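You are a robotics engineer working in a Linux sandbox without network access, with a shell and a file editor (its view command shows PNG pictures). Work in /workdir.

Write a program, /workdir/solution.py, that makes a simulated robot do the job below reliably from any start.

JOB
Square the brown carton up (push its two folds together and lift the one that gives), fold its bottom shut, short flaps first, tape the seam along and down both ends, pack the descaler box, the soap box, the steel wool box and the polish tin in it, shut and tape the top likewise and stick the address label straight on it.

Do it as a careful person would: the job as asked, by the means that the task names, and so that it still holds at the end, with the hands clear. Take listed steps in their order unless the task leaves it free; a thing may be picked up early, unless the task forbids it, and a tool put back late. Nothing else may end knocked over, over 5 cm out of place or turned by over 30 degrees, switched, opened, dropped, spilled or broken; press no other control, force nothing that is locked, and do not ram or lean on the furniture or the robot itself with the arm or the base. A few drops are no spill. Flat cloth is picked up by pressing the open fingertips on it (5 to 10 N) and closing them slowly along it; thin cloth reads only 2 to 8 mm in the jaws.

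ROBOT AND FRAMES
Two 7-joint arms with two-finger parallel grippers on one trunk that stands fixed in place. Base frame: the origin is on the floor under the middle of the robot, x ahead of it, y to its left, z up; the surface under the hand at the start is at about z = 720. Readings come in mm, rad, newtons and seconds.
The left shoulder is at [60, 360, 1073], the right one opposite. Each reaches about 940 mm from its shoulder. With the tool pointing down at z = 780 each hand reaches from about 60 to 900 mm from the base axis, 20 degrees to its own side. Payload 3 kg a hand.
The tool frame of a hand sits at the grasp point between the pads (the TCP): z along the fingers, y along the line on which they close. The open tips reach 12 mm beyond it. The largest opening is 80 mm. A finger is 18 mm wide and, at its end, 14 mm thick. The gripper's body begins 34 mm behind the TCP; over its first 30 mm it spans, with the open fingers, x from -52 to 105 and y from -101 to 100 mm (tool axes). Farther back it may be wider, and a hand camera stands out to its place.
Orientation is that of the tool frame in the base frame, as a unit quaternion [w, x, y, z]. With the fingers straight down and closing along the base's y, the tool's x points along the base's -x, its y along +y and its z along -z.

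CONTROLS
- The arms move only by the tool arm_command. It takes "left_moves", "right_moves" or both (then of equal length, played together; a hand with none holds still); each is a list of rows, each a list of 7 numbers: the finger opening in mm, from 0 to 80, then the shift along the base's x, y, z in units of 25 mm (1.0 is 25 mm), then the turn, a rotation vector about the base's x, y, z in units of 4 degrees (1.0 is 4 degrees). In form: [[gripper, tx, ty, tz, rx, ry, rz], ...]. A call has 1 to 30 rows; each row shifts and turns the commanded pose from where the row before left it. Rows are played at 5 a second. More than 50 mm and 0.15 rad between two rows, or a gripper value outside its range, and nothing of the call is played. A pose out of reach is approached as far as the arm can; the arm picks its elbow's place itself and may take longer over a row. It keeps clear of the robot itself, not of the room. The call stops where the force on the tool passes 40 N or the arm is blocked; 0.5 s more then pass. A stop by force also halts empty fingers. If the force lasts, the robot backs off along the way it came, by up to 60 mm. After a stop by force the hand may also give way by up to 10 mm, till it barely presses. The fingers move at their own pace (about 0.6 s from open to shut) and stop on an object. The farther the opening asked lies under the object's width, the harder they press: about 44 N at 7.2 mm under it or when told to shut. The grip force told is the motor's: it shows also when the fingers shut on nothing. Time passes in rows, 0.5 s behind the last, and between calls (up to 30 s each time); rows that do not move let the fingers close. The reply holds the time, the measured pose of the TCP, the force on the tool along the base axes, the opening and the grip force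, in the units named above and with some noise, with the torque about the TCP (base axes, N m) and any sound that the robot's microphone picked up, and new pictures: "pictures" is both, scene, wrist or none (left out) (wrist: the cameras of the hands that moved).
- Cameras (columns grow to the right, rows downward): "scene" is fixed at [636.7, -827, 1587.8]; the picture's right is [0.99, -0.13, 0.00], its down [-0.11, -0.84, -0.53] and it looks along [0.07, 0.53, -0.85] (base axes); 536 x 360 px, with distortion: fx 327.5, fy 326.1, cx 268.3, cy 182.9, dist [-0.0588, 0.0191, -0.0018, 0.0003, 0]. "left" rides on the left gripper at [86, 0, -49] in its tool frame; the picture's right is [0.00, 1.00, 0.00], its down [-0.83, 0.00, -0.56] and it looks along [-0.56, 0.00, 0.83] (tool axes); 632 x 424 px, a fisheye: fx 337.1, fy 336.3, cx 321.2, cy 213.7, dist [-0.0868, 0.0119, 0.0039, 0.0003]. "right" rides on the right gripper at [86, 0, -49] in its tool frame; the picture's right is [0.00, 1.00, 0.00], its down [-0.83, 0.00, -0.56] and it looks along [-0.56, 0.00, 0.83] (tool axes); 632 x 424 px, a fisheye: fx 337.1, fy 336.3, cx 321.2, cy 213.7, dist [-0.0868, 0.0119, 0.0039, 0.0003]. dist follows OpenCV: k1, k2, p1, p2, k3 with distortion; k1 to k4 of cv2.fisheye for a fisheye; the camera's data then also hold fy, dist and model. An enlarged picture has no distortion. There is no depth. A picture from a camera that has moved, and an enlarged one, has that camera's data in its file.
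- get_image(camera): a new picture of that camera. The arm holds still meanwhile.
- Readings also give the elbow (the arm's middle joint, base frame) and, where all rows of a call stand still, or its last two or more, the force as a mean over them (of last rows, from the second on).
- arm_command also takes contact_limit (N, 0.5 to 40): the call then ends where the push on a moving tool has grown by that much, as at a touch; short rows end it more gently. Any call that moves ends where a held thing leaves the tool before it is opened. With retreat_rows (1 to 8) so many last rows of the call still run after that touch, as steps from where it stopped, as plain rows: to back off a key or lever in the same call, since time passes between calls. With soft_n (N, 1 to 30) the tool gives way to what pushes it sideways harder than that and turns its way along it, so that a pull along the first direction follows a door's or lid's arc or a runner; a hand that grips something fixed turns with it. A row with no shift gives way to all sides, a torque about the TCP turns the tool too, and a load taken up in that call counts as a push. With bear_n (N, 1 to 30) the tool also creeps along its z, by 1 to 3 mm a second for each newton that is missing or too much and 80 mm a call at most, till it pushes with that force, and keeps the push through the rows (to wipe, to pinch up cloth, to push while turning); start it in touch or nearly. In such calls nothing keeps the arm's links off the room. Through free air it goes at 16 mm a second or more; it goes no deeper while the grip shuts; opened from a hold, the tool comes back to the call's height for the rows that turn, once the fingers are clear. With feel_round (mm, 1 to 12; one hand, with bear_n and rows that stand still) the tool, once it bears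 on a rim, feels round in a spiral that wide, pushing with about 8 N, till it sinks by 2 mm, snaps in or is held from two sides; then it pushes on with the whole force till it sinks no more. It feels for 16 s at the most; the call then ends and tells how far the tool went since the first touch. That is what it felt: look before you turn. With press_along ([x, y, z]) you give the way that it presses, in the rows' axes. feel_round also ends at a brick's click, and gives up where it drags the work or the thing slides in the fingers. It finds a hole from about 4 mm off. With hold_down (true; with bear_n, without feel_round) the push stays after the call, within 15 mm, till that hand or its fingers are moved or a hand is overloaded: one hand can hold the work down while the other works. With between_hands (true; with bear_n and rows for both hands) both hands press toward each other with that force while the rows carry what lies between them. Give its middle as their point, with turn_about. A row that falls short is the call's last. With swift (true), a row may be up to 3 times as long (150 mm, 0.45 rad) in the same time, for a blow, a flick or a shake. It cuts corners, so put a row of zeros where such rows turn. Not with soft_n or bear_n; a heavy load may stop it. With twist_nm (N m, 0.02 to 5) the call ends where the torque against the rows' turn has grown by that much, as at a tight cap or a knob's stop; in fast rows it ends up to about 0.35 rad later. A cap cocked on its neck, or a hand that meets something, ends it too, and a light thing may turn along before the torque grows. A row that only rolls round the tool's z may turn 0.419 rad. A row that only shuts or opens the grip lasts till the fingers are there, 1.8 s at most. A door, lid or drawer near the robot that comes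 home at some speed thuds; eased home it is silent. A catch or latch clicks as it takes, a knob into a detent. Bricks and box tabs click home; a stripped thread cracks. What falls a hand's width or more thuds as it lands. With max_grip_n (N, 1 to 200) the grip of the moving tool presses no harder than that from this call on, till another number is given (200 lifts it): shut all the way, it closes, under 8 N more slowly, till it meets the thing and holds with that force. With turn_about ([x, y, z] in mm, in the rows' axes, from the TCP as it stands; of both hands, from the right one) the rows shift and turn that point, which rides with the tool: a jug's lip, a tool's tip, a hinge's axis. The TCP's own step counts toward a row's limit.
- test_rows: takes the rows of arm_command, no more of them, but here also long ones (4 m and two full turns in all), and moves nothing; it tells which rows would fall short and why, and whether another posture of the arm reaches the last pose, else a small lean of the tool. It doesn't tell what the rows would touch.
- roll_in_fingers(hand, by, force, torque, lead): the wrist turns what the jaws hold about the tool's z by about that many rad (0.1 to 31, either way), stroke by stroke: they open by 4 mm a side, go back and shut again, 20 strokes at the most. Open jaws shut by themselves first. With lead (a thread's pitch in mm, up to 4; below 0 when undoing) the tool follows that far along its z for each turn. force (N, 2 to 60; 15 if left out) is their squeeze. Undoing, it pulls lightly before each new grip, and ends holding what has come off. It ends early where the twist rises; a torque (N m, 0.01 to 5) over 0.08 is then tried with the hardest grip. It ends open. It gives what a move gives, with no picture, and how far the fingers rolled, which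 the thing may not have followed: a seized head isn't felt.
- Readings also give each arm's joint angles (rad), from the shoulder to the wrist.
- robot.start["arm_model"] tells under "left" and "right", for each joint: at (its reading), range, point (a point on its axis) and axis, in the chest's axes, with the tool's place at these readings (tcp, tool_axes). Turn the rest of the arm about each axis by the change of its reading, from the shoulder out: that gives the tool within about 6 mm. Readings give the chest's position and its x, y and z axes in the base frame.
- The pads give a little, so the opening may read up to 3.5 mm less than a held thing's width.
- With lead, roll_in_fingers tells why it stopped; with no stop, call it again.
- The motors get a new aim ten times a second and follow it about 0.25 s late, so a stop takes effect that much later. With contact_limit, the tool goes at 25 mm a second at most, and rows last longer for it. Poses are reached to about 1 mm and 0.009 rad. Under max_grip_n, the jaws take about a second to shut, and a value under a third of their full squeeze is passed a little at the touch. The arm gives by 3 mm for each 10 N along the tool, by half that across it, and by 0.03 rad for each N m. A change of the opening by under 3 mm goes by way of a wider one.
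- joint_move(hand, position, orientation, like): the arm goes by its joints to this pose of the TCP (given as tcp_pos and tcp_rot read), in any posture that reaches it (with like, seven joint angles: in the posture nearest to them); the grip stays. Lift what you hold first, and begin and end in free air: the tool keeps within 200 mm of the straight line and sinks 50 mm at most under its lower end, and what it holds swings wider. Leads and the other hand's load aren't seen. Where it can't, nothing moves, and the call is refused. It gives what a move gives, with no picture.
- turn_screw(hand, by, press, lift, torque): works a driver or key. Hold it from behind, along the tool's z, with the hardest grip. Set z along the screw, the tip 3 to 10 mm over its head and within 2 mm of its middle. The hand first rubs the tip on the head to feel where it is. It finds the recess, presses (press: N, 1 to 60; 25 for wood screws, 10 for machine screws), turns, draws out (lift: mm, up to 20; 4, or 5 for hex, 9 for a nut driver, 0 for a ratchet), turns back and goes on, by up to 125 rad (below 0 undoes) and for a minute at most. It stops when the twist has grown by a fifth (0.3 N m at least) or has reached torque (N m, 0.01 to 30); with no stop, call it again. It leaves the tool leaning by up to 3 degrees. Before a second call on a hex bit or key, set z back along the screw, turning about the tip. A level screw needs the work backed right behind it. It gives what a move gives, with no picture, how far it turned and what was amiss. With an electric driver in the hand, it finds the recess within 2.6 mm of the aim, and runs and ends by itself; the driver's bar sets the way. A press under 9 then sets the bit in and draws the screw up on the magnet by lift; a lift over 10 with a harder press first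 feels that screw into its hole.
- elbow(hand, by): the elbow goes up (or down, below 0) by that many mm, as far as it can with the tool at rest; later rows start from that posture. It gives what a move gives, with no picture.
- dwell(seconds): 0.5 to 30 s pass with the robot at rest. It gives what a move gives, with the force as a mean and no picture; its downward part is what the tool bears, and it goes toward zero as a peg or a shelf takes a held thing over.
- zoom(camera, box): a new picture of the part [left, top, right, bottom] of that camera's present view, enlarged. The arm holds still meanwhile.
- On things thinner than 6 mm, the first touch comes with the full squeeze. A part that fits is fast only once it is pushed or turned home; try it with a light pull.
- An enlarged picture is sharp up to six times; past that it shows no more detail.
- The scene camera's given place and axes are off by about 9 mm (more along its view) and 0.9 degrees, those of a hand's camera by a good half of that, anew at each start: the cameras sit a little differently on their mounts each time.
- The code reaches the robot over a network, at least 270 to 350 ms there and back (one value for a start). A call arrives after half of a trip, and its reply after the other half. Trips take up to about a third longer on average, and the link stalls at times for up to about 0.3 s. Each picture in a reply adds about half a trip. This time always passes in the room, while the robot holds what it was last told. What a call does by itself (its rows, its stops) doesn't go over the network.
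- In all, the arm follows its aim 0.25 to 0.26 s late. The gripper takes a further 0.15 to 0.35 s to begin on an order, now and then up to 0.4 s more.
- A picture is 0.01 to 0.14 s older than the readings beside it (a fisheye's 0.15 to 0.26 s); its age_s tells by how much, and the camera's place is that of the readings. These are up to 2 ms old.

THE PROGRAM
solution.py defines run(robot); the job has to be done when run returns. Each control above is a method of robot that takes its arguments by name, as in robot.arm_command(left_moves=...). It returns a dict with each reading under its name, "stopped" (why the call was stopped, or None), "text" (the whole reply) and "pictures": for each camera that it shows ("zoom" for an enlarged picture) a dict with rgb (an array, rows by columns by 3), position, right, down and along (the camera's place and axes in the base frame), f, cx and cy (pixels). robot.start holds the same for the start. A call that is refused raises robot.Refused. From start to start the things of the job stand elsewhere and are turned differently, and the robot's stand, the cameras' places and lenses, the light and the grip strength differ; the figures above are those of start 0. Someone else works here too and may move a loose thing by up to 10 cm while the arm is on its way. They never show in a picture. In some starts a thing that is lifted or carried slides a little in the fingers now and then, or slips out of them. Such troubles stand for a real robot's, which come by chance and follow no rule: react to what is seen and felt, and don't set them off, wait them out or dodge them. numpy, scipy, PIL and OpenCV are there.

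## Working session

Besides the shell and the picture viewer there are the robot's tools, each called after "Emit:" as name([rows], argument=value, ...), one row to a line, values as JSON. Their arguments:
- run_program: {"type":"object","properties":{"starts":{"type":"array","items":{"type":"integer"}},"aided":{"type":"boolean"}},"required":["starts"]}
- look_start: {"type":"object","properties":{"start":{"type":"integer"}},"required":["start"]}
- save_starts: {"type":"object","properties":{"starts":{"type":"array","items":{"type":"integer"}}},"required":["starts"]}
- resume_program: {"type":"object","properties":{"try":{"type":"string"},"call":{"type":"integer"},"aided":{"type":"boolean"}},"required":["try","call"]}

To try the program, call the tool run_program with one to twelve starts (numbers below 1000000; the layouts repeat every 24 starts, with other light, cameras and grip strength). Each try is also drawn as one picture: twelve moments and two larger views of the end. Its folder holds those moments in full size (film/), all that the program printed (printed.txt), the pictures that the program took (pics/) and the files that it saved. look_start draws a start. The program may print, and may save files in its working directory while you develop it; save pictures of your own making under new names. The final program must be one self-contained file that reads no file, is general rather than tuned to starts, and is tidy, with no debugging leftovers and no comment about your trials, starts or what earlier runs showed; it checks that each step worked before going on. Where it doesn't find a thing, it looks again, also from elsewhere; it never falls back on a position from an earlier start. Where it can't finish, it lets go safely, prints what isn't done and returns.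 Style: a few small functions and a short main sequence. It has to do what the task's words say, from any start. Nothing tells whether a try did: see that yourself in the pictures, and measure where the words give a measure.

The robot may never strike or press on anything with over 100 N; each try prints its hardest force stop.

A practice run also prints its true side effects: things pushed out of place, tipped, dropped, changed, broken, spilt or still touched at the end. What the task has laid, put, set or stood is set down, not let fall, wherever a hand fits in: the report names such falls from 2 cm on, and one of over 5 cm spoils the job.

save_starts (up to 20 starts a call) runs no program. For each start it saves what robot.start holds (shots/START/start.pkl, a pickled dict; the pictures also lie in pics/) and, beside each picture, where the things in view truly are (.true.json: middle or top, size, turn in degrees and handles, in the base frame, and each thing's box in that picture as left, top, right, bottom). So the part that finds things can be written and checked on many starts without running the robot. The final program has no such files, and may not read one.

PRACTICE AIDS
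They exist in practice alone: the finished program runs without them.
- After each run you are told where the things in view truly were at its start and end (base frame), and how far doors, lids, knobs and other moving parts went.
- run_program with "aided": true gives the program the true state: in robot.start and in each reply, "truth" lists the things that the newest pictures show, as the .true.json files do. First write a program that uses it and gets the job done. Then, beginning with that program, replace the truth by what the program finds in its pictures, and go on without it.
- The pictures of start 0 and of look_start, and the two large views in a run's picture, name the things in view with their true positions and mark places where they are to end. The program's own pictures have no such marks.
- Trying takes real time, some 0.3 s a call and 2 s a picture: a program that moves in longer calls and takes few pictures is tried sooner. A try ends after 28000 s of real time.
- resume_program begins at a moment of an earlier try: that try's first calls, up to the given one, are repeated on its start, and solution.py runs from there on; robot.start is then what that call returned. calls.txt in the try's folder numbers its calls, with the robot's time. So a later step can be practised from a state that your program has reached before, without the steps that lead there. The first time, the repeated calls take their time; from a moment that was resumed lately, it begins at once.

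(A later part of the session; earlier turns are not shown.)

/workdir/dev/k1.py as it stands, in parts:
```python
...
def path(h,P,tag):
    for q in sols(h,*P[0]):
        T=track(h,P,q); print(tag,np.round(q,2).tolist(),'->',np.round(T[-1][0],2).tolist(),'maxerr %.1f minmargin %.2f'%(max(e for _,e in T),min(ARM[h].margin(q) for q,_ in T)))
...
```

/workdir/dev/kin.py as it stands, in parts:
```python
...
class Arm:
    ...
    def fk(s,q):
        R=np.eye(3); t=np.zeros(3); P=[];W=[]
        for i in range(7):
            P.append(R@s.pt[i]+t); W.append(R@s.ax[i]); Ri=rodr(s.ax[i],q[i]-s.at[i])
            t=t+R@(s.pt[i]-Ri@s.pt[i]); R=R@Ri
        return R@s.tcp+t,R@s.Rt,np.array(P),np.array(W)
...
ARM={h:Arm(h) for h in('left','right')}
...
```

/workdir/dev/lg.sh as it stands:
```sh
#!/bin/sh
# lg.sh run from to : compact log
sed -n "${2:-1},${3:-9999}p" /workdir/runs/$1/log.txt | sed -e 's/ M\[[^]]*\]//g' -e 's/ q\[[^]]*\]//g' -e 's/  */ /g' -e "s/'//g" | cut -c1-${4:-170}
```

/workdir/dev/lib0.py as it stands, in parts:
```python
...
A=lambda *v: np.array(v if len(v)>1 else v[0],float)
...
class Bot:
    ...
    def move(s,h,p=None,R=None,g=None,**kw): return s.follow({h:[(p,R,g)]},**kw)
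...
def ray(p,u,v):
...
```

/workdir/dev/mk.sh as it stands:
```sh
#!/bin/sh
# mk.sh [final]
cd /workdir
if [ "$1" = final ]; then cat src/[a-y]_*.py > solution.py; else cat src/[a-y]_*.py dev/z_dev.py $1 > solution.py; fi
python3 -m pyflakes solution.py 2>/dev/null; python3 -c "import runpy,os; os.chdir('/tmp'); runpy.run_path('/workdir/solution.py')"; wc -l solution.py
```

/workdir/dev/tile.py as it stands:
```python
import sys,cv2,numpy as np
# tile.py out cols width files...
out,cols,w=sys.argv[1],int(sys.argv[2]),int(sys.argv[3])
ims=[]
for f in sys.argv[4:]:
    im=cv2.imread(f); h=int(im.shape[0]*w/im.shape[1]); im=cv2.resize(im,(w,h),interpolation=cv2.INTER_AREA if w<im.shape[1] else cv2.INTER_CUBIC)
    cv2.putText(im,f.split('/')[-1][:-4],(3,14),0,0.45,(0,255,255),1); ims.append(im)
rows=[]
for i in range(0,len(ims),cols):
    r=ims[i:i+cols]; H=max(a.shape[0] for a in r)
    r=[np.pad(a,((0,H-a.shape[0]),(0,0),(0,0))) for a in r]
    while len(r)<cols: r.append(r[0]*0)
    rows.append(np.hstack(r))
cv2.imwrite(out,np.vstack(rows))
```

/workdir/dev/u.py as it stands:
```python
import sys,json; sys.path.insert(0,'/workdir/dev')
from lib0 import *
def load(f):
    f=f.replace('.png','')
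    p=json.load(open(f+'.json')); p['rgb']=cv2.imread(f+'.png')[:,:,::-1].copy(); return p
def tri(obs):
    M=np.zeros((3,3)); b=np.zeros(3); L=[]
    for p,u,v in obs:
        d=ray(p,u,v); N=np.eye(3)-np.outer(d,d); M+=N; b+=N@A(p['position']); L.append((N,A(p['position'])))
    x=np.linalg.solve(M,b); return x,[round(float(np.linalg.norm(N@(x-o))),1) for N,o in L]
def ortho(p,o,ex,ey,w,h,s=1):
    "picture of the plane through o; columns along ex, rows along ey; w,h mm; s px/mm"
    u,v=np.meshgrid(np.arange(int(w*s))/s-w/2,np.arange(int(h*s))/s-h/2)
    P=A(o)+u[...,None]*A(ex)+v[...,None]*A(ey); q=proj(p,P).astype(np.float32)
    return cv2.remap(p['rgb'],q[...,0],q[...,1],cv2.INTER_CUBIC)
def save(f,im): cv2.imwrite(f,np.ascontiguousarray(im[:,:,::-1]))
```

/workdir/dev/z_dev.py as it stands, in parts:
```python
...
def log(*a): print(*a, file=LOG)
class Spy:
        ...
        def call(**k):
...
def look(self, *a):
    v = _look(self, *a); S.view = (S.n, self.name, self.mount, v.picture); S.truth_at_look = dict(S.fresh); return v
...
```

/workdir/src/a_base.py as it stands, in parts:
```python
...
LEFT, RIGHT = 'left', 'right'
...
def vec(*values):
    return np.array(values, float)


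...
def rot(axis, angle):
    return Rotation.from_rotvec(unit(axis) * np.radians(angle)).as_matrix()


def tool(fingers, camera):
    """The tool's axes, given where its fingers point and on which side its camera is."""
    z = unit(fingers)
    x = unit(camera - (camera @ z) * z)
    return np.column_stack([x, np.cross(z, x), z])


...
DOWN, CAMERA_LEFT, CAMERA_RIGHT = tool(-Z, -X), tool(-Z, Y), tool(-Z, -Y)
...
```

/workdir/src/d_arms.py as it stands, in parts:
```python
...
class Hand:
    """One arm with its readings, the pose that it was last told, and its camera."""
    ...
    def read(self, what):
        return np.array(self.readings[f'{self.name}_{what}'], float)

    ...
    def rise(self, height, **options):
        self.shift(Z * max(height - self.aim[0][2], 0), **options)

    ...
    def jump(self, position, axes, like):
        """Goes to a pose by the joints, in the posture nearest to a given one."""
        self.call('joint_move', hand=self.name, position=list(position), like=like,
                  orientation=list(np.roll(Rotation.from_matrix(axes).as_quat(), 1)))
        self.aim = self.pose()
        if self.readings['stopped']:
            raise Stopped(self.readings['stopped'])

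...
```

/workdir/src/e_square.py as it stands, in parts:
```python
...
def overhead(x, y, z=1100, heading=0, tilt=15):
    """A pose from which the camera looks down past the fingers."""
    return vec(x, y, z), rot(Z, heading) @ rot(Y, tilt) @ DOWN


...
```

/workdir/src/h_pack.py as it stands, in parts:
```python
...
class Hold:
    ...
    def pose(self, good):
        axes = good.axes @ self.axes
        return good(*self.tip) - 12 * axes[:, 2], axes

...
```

View /tmp/a.png

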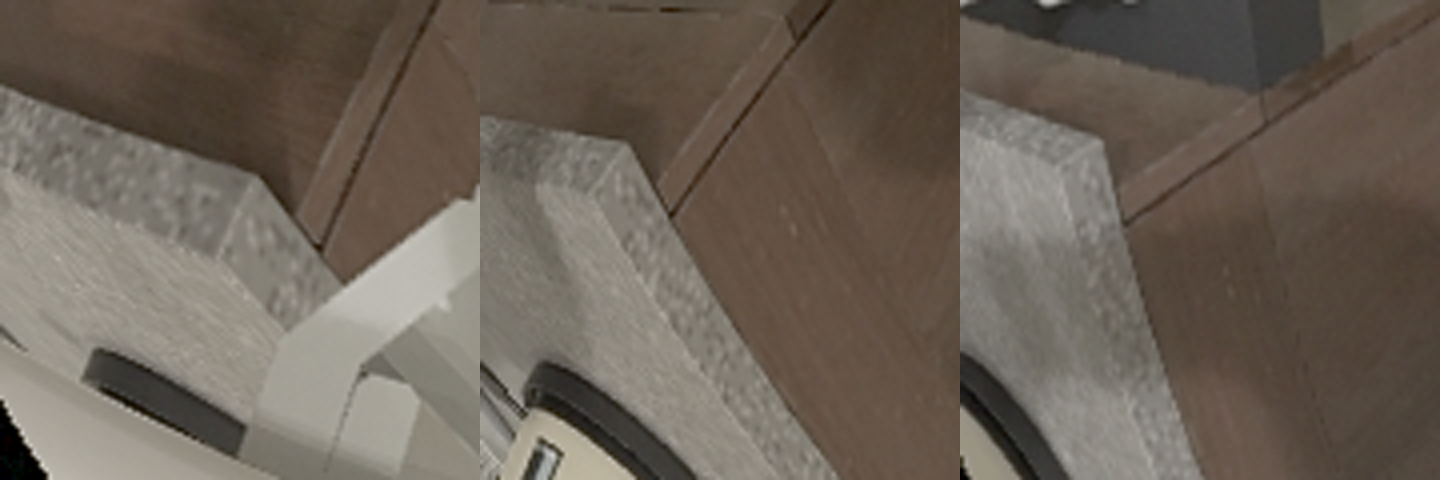

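```bash
cd /workdir; cat > /tmp/c.py <<'E'
import sys; sys.path.insert(0,'/workdir/dev')
from u import *
np.set_printoptions(precision=0,suppress=True)
a=load('runs/079_start126/pics/494_right'); b=load('runs/079_start126/pics/496_right'); c=load('runs/079_start127/pics/211_right')
x=tri([(a,74,350.5),(b,28,269)]); print(x, tri([(a,84,328.7),(b,36.5,255.5)]), 'kettle',tri([(a,44,373),(b,14,311)]))
def at(p,u,v,z): r=ray(p,u,v); o=A(p['position']); return o+r*(z-o[2])/r[2]
print(at(c,25,272,x[0][2]),at(c,45,345,x[0][2]))
E
python3 /tmp/c.py; sed -n 181,191p src/e_square.py; grep -h "leant" runs/0[5-9]*/log.txt | awk '{print $3}' | sed 's/:[0-9]*//' | sort | uniq -c;  grep -h -E "roll_square|stand_up|turn_over" runs/079_start126/log.txt | sed -e 's/ M\[[^]]*\]//g' | cut -c1-140
```

```text
(array([ 104., -542.,  854.]), [3.0, 3.0]) (array([ 107., -539.,  818.]), [1.7, 1.7]) kettle (array([-120., -705.,  858.]), [2.5, 2.5])
[  86. -509.  854.] [  72. -688.  854.]
def roll_square(right, carton, rise):
    """Pinches a short flap and turns its wall well past upright, so that the carton stays square."""
    def pinch(angle, shift=(0, 0), depth=17, gap=0):
        outward = rot(X, -angle) @ -Y
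        return carton(*(vec(depth - 137 + shift[0], shift[1] - 121, 2.5) + 50 * outward)), carton.axes @ tool(X, outward), gap

    position, axes, _ = pinch(rise, depth=-18)
    axes = rot(Y, 6) @ axes
    right.move(vec(560, position[1] - 60, 1000), DOWN, 16)
    right.jump(position + 150 * Z, axes, [-1.85, 0.7, 1.05, 2.91, 2.36, 1.22, 0.77])
    right.move(position, axes, tail=2)
      2 J
      4 back_off/withdraw
     15 carry_in/lower_in
      3 pack/lower_in
      1 r[502,-313,1076]
      1 r[505,-302,1083]
      1 square_up/withdraw
      3 turn_over/pinch_leg
     15 withdraw
43 113s make_square/roll_square:709  r[561,-513,1003] F[1,-1,0] g16.6  
44 117s make_square/roll_square:710 J r[456,-454,888] F[0,1,1] g16.6 q[-1.9,0.6,1.2,2.9,2.4,1.1,0.9]  
45 119s make_square/roll_square:711  r[455,-452,737] F[0,0,0] g16.6  
46 120s make_square/roll_square:712  r[490,-452,736] F[1,-1,0] g16.6  
47 123s make_square/roll_square:713  r[490,-452,736] F[0,0,1] g3.1  
48 129s make_square/roll_square:715  r[490,-420,761] F[0,2,0] g3.1  
49 146s make_square/roll_square:716    
50 150s make_square/roll_square:717  r[492,-454,774] F[-1,-1,1] g3.1  
51 152s make_square/roll_square:718  r[538,-482,774] F[-1,-1,1] g3.1  
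52 153s make_square/roll_square:719  r[538,-482,774] F[0,0,0] g25.1  
53 155s make_square/roll_square:720  r[480,-481,834] F[1,1,0] g25.1  
54 158s stand_up/find_lying:740  l[600,-22,1097] F[0,0,0] g79.9  
58 165s square_up/stand_up:750 J r[477,-398,895] F[0,0,0] g25.1 q[-0.6,0.3,0.0,2.8,2.0,1.5,-1.5]  
59 167s square_up/stand_up:751  r[477,-398,895] F[0,0,-1] g40.4  
60 168s square_up/stand_up:752  r[527,-364,895] F[0,1,0] g40.4  
61 171s square_up/stand_up:753  r[527,-364,895] F[0,-1,0] g3.2  
62 177s square_up/stand_up:756  r[644,-224,1002] F[0,0,0] g3.3  
63 179s square_up/stand_up:758  r[644,-225,981] F[1,0,0] g3.1 touch 
64 181s square_up/stand_up:759  r[644,-224,981] F[1,1,0] g30.0  
65 182s square_up/stand_up:760  r[644,-225,1102] F[0,0,0] g30.0  
171 422s turn_over/pinch_leg:1127  r[621,-684,996] F[0,0,1] g32.2  
176 435s turn_over/pinch_leg:1129 J r[559,-680,950] F[0,0,0] g32.2 q[-1.9,0.7,1.1,2.3,2.0,0.8,0.0]  
177 438s turn_over/pinch_leg:1130  r[478,-406,743] F[0,0,0] g32.2  
178 441s turn_over/pinch_leg:1131  r[518,-406,744] F[-6,-1,0] g32.1  
179 443s turn_over/pinch_leg:1132  r[520,-405,744] F[-3,1,0] g3.3  
181 448s turn_over:1145 J l[480,260,1080] F[0,0,0] g0.0 q[0.0,-0.4,0.2,2.4,0.1,1.1,0.2]  
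182 455s turn_over:1149  r[501,-220,907] F[1,0,-1] g3.3  
183 456s turn_over:1149  r[501,-219,907] F[-1,0,-1] g3.3  
184 459s turn_over:1151  r[501,-219,886] F[0,0,1] g3.3 touch 
185 461s turn_over:1152  r[501,-219,886] F[0,1,0] g16.5  
186 463s turn_over:1153  r[467,-220,886] F[0,-1,0] g16.5  
187 470s turn_over:1155  r[465,-584,898] F[0,0,1] g16.5  
188 471s turn_over:1155  r[561,-680,952] F[0,-1,1] g16.5  
189 475s turn_over:1157 J r[600,-680,1050] F[-1,0,0] g16.5 q[-0.5,0.3,0.0,1.8,0.0,1.1,-0.5]  
190 479s turn_over/find_open:782  r[634,-309,1074] F[0,-1,1] g80.2  
```

```bash
cd /workdir; cat > dev/x_room.py <<'E'
def run(robot):
    global S
    S = Spy(robot); left, right = Hand(S, LEFT), Hand(S, RIGHT)
    try:
        right.rise(1100); right.move(vec(560,-550,1200), rot(Z,-60)@DOWN)
        for a in ((520,-700,1200,-140,25),(450,-500,1300,-125,25),(480,-480,1050,-125,40)): right.look(*overhead(*a))
        right.move(vec(620, -680, 1000), DOWN, 32)
        axes = rot(Z,5)@tool(X,Z)
        right.jump(vec(560,-680,950), axes, [-1.8, 1.0, 0.9, 2.7, 2.3, 1.16, -0.63]); log(right.read('elbow'))
        for p in ((460,-600,850),(465,-545,823),(470,-490,797),(476,-433,770)):
            right.move(vec(*p),tail=1); log(right.read('elbow'), right.read('joint angles').tolist())
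    except Exception: log(traceback.format_exc()); log(right.read('elbow'), right.read('joint angles').tolist()); log(S.last['text'])
E
sh dev/mk.sh dev/x_room.py
```

```text
1611 solution.py
```

Emit:
run_program(starts=[127], aided=true)

```text
start 127: the program ran to its end; ended at 29 s after 14 calls; force stops 0; side effects: none; picture: runs/080_start127/film.png
truly, at the start (base frame, mm): brown carton middle [705.0, -239.0, 722.0], turned -106.0 degrees; descaler box middle [736.0, 135.0, 751.0], turned -3.0 degrees; brown carton inside top [662.0, -227.0, 808.0], turned -106.0 degrees; soap box middle [627.0, 141.0, 742.0], turned -3.0 degrees; steel wool box middle [731.0, 43.0, 747.0], turned -3.0 degrees; polish tin middle [621.0, 50.0, 741.0], turned -93.0 degrees; address label middle [863.0, 94.0, 795.0], turned -87.0 degrees; brown carton back bottom flap middle [569.0, -377.0, 732.0], turned to 0.0 degrees (shut 90.0, open 0.0); brown carton front bottom flap middle [614.0, -214.0, 722.0], turned to 0.0 degrees (shut 90.0, open 0.0); brown carton left bottom flap middle [628.0, -181.0, 729.0], turned to 0.0 degrees (shut 90.0, open 0.0); grey board middle [679.0, 93.0, 723.0], turned -93.0 degrees; brown carton right bottom flap middle [563.0, -412.0, 725.0], turned to -0.0 degrees (shut 90.0, open 0.0); brown carton back wall middle [659.0, -403.0, 732.0], turned to 178.0 degrees (shut 90.0, open 0.0); brown carton left wall middle [714.0, -205.0, 729.0], turned to 2.0 degrees (shut 90.0, open 0.0); brown carton back top flap middle [749.0, -428.0, 732.0], turned to 0.0 degrees (shut 90.0, open 0.0); brown carton front top flap middle [795.0, -264.0, 722.0], turned to 0.0 degrees (shut 90.0, open 0.0)
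truly, at the end (base frame, mm): brown carton middle [705.0, -239.0, 722.0], turned -106.0 degrees; descaler box middle [736.0, 135.0, 751.0], turned -3.0 degrees; brown carton inside top [662.0, -227.0, 808.0], turned -106.0 degrees; soap box middle [627.0, 141.0, 742.0], turned -3.0 degrees; steel wool box middle [731.0, 43.0, 747.0], turned -3.0 degrees; polish tin middle [621.0, 50.0, 741.0], turned -93.0 degrees; address label middle [863.0, 94.0, 795.0], turned -87.0 degrees; brown carton right bottom flap middle [563.0, -412.0, 725.0], turned to -0.0 degrees (shut 90.0, open 0.0); brown carton back bottom flap middle [569.0, -377.0, 732.0], turned to 0.0 degrees (shut 90.0, open 0.0); brown carton back wall middle [659.0, -403.0, 732.0], turned to 178.0 degrees (shut 90.0, open 0.0); brown carton front bottom flap middle [614.0, -214.0, 722.0], turned to 0.0 degrees (shut 90.0, open 0.0); brown carton back top flap middle [749.0, -428.0, 732.0], turned to 0.0 degrees (shut 90.0, open 0.0); brown carton left bottom flap middle [628.0, -181.0, 729.0], turned to 0.0 degrees (shut 90.0, open 0.0); grey board middle [679.0, 93.0, 723.0], turned -93.0 degrees; brown carton left wall middle [714.0, -205.0, 729.0], turned to 2.0 degrees (shut 90.0, open 0.0); blue tape gun middle [724.0, -642.0, 749.0], turned 16.0 degrees
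truly, parts that move: brown carton back bottom flap turns from 90 (shut) to 0 (open) degrees: 0 at the start, 0 to 0 on the way, 0 at the end; brown carton front bottom flap turns from 90 (shut) to 0 (open) degrees: 0 at the start, 0 to 0 on the way, 0 at the end; brown carton left bottom flap turns from 90 (shut) to 0 (open) degrees: 0 at the start, 0 to 0 on the way, 0 at the end; brown carton right bottom flap turns from 90 (shut) to 0 (open) degrees: -0 at the start, -0 to -0 on the way, -0 at the end; brown carton back wall turns from 90 (shut) to 0 (open) degrees: 178 at the start, 178 to 178 on the way, 178 at the end; brown carton left wall turns from 90 (shut) to 0 (open) degrees: 2 at the start, 2 to 2 on the way, 2 at the end; brown carton back top flap turns from 90 (shut) to 0 (open) degrees: 0 at the start, 0 to 0 on the way, 0 at the end; brown carton front top flap turns from 90 (shut) to 0 (open) degrees: 0 at the start, 0 to 0 on the way, 0 at the end
```

```bash
cd /workdir; cut -c1-220 runs/080_start127/log.txt | grep -v "^  \|^left_\|^right_\|^chest"; ls runs/080_start127/pics; python3 dev/tile.py /tmp/a.png 2 632 $(ls runs/080_start127/pics/*right.png | tail -3) 
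```

```text
1 1s   r[526,-265,1101] F[0,0,0] M[0.0,0.0,-0.0] g80.0  
2 4s   r[561,-552,1201] F[1,0,0] M[0.0,-0.0,-0.0] g80.0  
3 8s   r[520,-699,1200] F[0,0,0] M[0.0,-0.0,0.0] g80.0  
5 10s   r[450,-501,1299] F[1,0,0] M[-0.0,0.0,-0.0] g80.0  
7 13s   r[482,-481,1052] F[0,0,-1] M[0.0,-0.0,0.0] g80.0  
9 19s   r[620,-678,1001] F[0,1,1] M[-0.0,-0.0,0.0] g31.5  
10 23s  J r[560,-680,950] F[0,1,0] M[0.0,0.0,-0.0] g31.5 q[-1.9,0.8,1.1,2.3,1.9,0.8,0.1]  
[  52.4 -613.3 1278.2]
11 25s   r[460,-599,850] F[-1,0,-1] M[0.0,-0.0,-0.0] g31.5  
[   6.4 -634.9 1242.9] [-2.0, 0.866, 0.937, 2.564, 1.85, 0.937, -0.192]
12 26s   r[464,-545,822] F[0,0,0] M[0.0,0.0,0.0] g31.5  
[  17.5 -655.1 1206.4] [-1.923, 0.969, 0.873, 2.599, 1.918, 0.956, -0.375]
13 28s   r[470,-491,796] F[-1,0,0] M[0.0,0.0,-0.0] g31.5  
[  39.  -672.2 1168.2] [-1.829, 1.093, 0.801, 2.609, 1.979, 0.993, -0.555]
14 29s   r[478,-432,770] F[0,0,0] M[0.0,0.0,0.0] g31.5 q[-1.7,1.2,0.7,2.6,2.0,1.0,-0.7]  TXT ['the right forearm leant on something, up to 29 N']
[  66.9 -681.8 1116. ] [-1.719, 1.237, 0.733, 2.594, 2.035, 1.049, -0.73]
000_left.json
000_left.png
000_right.json
000_right.png
000_scene.json
000_scene.png
005_right.json
005_right.png
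007_right.json
007_right.png
010_right.json
010_right.png
```

View /tmp/a.png

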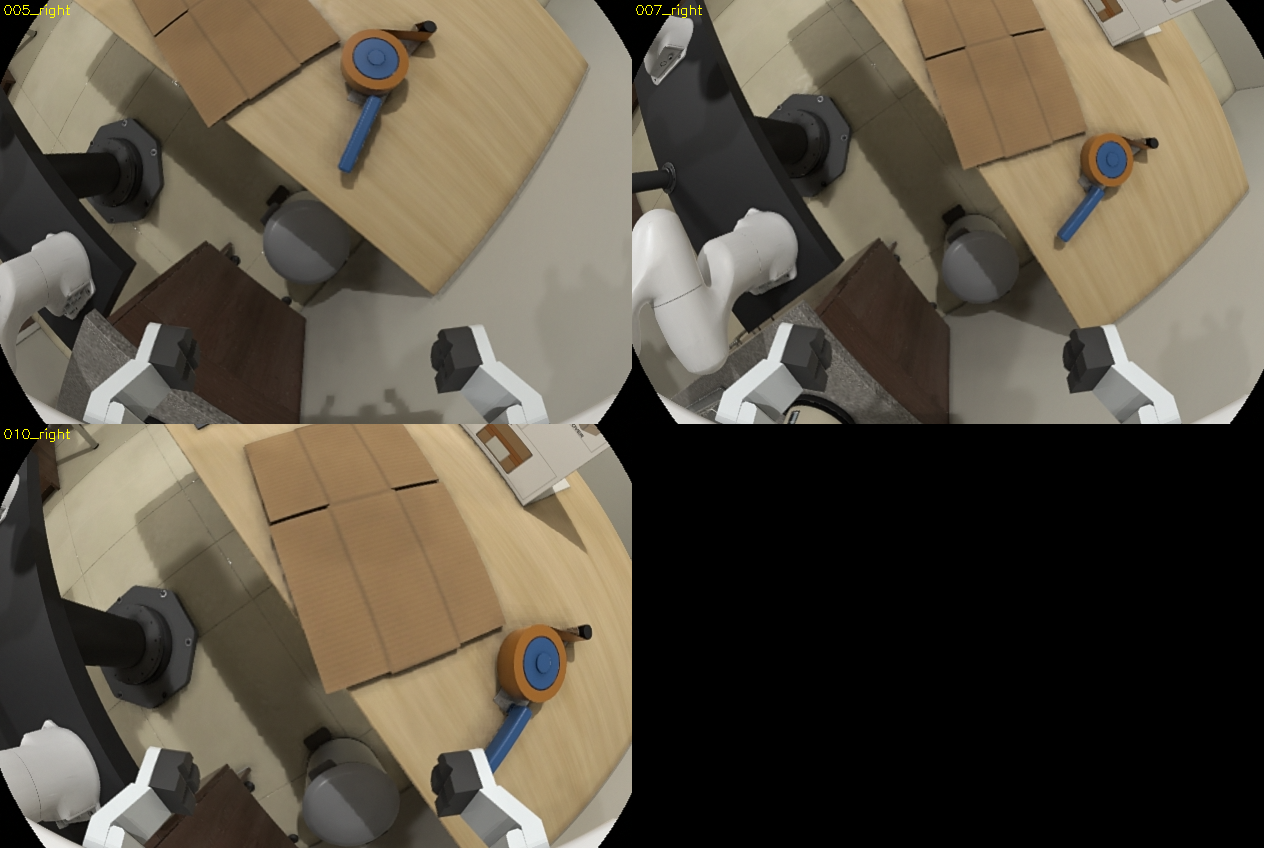

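```bash
cd /workdir; cat > /tmp/c.py <<'E'
import sys; sys.path.insert(0,'/workdir/dev')
from u import *
from kin import *
np.set_printoptions(precision=0,suppress=True)
a=load('runs/080_start127/pics/005_right'); b=load('runs/080_start127/pics/007_right'); c=load('runs/079_start127/pics/211_right')
x=tri([(a,86,317),(b,182,293),(c,25,272)]); print(x, tri([(a,86,317),(b,182,293)]))
def at(p,u,v,z): r=ray(p,u,v); o=A(p['position']); return o+r*(z-o[2])/r[2]
print(at(a,235,422,x[0][2]),at(b,280,422,x[0][2]),'plate',at(a,128,265,740),'kettle',at(b,195,398,x[0][2]))
for q in ([-2.0, 0.866, 0.937, 2.564, 1.85, 0.937, -0.192],[-1.829, 1.093, 0.801, 2.609, 1.979, 0.993, -0.555],[-1.719, 1.237, 0.733, 2.594, 2.035, 1.049, -0.73]):
    x,R,P,W=ARM['right'].fk(A(q)); print(x,'elbow',P[3],'w',P[4],'fore',W[4]*100,'side',W[5]*100)
E
python3 /tmp/c.py; cat > dev/x_room.py <<'E'
def run(robot):
    global S
    S = Spy(robot); left, right = Hand(S, LEFT), Hand(S, RIGHT)
    def tell(): log(right.read('elbow'), right.read('joint angles').tolist())
    try:
        right.rise(1100)
        right.move(vec(620, -680, 1000), DOWN, 32)
        axes = rot(Z,5)@tool(X,Z)
        right.jump(vec(560,-680,950), axes, [-1.8, 1.0, 0.9, 2.7, 2.3, 1.16, -0.63]); tell()
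        for p in ((460,-600,920),(465,-470,900),(470,-420,830),(470,-415,744),(470,-420,830),(465,-470,900),(460,-600,920),(560,-680,950)):
            right.move(vec(*p),tail=1); tell()
        right.move(vec(460,-600,850),tail=1); tell()
        right.call('elbow', hand=RIGHT, by=80); tell(); right.aim = right.pose()
        for p in ((455,-433,770),(470,-415,744)):
            right.move(vec(*p),tail=1); tell()
    except Exception: log(traceback.format_exc()); tell()
E
sh dev/mk.sh dev/x_room.py
```

```text
(array([ 131., -499.,  878.]), [18.0, 21.0, 11.0]) (array([ 153., -506.,  898.]), [17.7, 17.7])
[ 141. -824.  878.] [ 114. -832.  878.] plate [ 175. -493.  740.] kettle [  -8. -692.  878.]
[ 459. -599.  850.] elbow [   7. -635. 1240.] w [ 255. -634.  935.] fore [ 58.  21. -79.] side [  9. -98. -19.]
[ 470. -490.  796.] elbow [  39. -672. 1167.] w [ 267. -555.  870.] fore [ 51.  49. -71.] side [  8. -85. -53.]
[ 477. -432.  770.] elbow [  68. -683. 1119.] w [ 276. -509.  835.] fore [ 44.  62. -65.] side [  7. -74. -67.]
1615 solution.py
```

Emit:
run_program(starts=[127], aided=true)

```text
start 127: the program ran to its end; ended at 28 s after 15 calls; force stops 0; side effects: none; picture: runs/081_start127/film.png
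truly, at the start (base frame, mm): brown carton middle [705.0, -239.0, 722.0], turned -106.0 degrees; descaler box middle [736.0, 135.0, 751.0], turned -3.0 degrees; brown carton inside top [662.0, -227.0, 808.0], turned -106.0 degrees; soap box middle [627.0, 141.0, 742.0], turned -3.0 degrees; steel wool box middle [731.0, 43.0, 747.0], turned -3.0 degrees; polish tin middle [621.0, 50.0, 741.0], turned -93.0 degrees; address label middle [863.0, 94.0, 795.0], turned -87.0 degrees; brown carton back bottom flap middle [569.0, -377.0, 732.0], turned to 0.0 degrees (shut 90.0, open 0.0); brown carton front bottom flap middle [614.0, -214.0, 722.0], turned to 0.0 degrees (shut 90.0, open 0.0); brown carton left bottom flap middle [628.0, -181.0, 729.0], turned to 0.0 degrees (shut 90.0, open 0.0); grey board middle [679.0, 93.0, 723.0], turned -93.0 degrees; brown carton right bottom flap middle [563.0, -412.0, 725.0], turned to -0.0 degrees (shut 90.0, open 0.0); brown carton back wall middle [659.0, -403.0, 732.0], turned to 178.0 degrees (shut 90.0, open 0.0); brown carton left wall middle [714.0, -205.0, 729.0], turned to 2.0 degrees (shut 90.0, open 0.0); brown carton back top flap middle [749.0, -428.0, 732.0], turned to 0.0 degrees (shut 90.0, open 0.0); brown carton front top flap middle [795.0, -264.0, 722.0], turned to 0.0 degrees (shut 90.0, open 0.0)
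truly, at the end (base frame, mm): brown carton middle [705.0, -239.0, 722.0], turned -106.0 degrees; descaler box middle [736.0, 135.0, 751.0], turned -3.0 degrees; brown carton inside top [662.0, -227.0, 808.0], turned -106.0 degrees; soap box middle [627.0, 141.0, 742.0], turned -3.0 degrees; steel wool box middle [731.0, 43.0, 747.0], turned -3.0 degrees; polish tin middle [621.0, 50.0, 741.0], turned -93.0 degrees; address label middle [863.0, 94.0, 795.0], turned -87.0 degrees; brown carton right bottom flap middle [563.0, -412.0, 725.0], turned to -0.0 degrees (shut 90.0, open 0.0); brown carton back bottom flap middle [569.0, -377.0, 732.0], turned to 0.0 degrees (shut 90.0, open 0.0); brown carton back wall middle [659.0, -403.0, 732.0], turned to 178.0 degrees (shut 90.0, open 0.0); brown carton front bottom flap middle [614.0, -214.0, 722.0], turned to 0.0 degrees (shut 90.0, open 0.0); brown carton back top flap middle [749.0, -428.0, 732.0], turned to 0.0 degrees (shut 90.0, open 0.0); brown carton left bottom flap middle [628.0, -181.0, 729.0], turned to 0.0 degrees (shut 90.0, open 0.0); grey board middle [679.0, 93.0, 723.0], turned -93.0 degrees; brown carton left wall middle [714.0, -205.0, 729.0], turned to 2.0 degrees (shut 90.0, open 0.0); blue tape gun middle [724.0, -642.0, 749.0], turned 16.0 degrees
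truly, parts that move: brown carton back bottom flap turns from 90 (shut) to 0 (open) degrees: 0 at the start, 0 to 0 on the way, 0 at the end; brown carton front bottom flap turns from 90 (shut) to 0 (open) degrees: 0 at the start, 0 to 0 on the way, 0 at the end; brown carton left bottom flap turns from 90 (shut) to 0 (open) degrees: 0 at the start, 0 to 0 on the way, 0 at the end; brown carton right bottom flap turns from 90 (shut) to 0 (open) degrees: -0 at the start, -0 to -0 on the way, -0 at the end; brown carton back wall turns from 90 (shut) to 0 (open) degrees: 178 at the start, 178 to 178 on the way, 178 at the end; brown carton left wall turns from 90 (shut) to 0 (open) degrees: 2 at the start, 2 to 2 on the way, 2 at the end; brown carton back top flap turns from 90 (shut) to 0 (open) degrees: 0 at the start, 0 to 0 on the way, 0 at the end; brown carton front top flap turns from 90 (shut) to 0 (open) degrees: 0 at the start, 0 to 0 on the way, 0 at the end
```

```bash
cd /workdir; sh dev/lg.sh 081_start127
```

```text
1 1s r[526,-265,1101] F[0,0,0] g80.0 
2 4s r[621,-682,1002] F[0,1,1] g31.6 
3 8s J r[560,-680,950] F[1,1,0] g31.6 
[ 50.3 -614.9 1278.8] [-1.902, 0.761, 1.134, 2.293, 1.944, 0.773, 0.098]
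4 10s r[458,-600,922] F[0,0,0] g31.6 
[ -3.7 -579.4 1304.4] [-2.19, 0.654, 1.201, 2.669, 1.929, 0.941, -0.045]
5 12s r[466,-471,898] F[0,1,0] g31.6 
[ 26. -609.1 1280. ] [-2.007, 0.754, 1.157, 2.836, 2.215, 1.023, -0.424]
6 13s r[472,-419,829] F[0,1,0] g31.6 
[ 77.9 -662.8 1194.2] [-1.712, 1.009, 0.841, 2.752, 2.185, 1.134, -0.675]
7 14s r[469,-412,743] F[0,0,0] g31.6 
[ 112.5 -679. 1113.9] [-1.56, 1.236, 0.613, 2.573, 2.042, 1.204, -0.733]
8 16s r[471,-422,830] F[0,1,0] g31.6 
[ 80.2 -661.3 1199.3] [-1.714, 0.993, 0.846, 2.758, 2.19, 1.136, -0.663]
9 18s r[463,-470,900] F[-1,0,0] g31.6 
[ 28.9 -603.7 1287. ] [-2.018, 0.731, 1.169, 2.848, 2.217, 1.031, -0.41]
10 19s r[459,-603,920] F[0,1,1] g31.6 
[ -2.6 -582.1 1308.8] [-2.176, 0.656, 1.187, 2.658, 1.925, 0.942, -0.042]
11 21s r[563,-679,950] F[0,0,0] g31.6 
[ 55.2 -615.9 1280.9] [-1.89, 0.757, 1.124, 2.29, 1.943, 0.785, 0.101]
12 23s r[459,-598,851] F[0,0,0] g31.6 
[ 7.5 -633.1 1245.2] [-1.995, 0.852, 0.934, 2.571, 1.855, 0.948, -0.192]
13 25s r[459,-598,851] F[0,1,0] g31.6 
[ 129.4 -574.1 1308.2] [-1.414, 0.527, 0.442, 2.604, 2.025, 1.354, -0.049]
14 27s r[454,-435,769] F[0,1,0] g31.6 
[ 184.4 -628. 1211. ] [-1.246, 0.904, 0.438, 2.681, 2.176, 1.496, -0.511]
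15 28s r[470,-413,745] F[-1,0,0] g31.6 
[ 209.5 -631.6 1176.3] [-1.189, 1.019, 0.44, 2.611, 2.208, 1.508, -0.567]
```

```bash
cd /workdir && ls && wc -l src/*.py
```

```text
dev
pics
runs
shots
solution.py
src
start0
view
   72 src/a_base.py
  192 src/b_vision.py
   83 src/c_things.py
  173 src/d_arms.py
  247 src/e_square.py
  186 src/f_flaps.py
  205 src/g_tape.py
  217 src/h_pack.py
   69 src/i_label.py
   23 src/y_main.py
 1467 total
```

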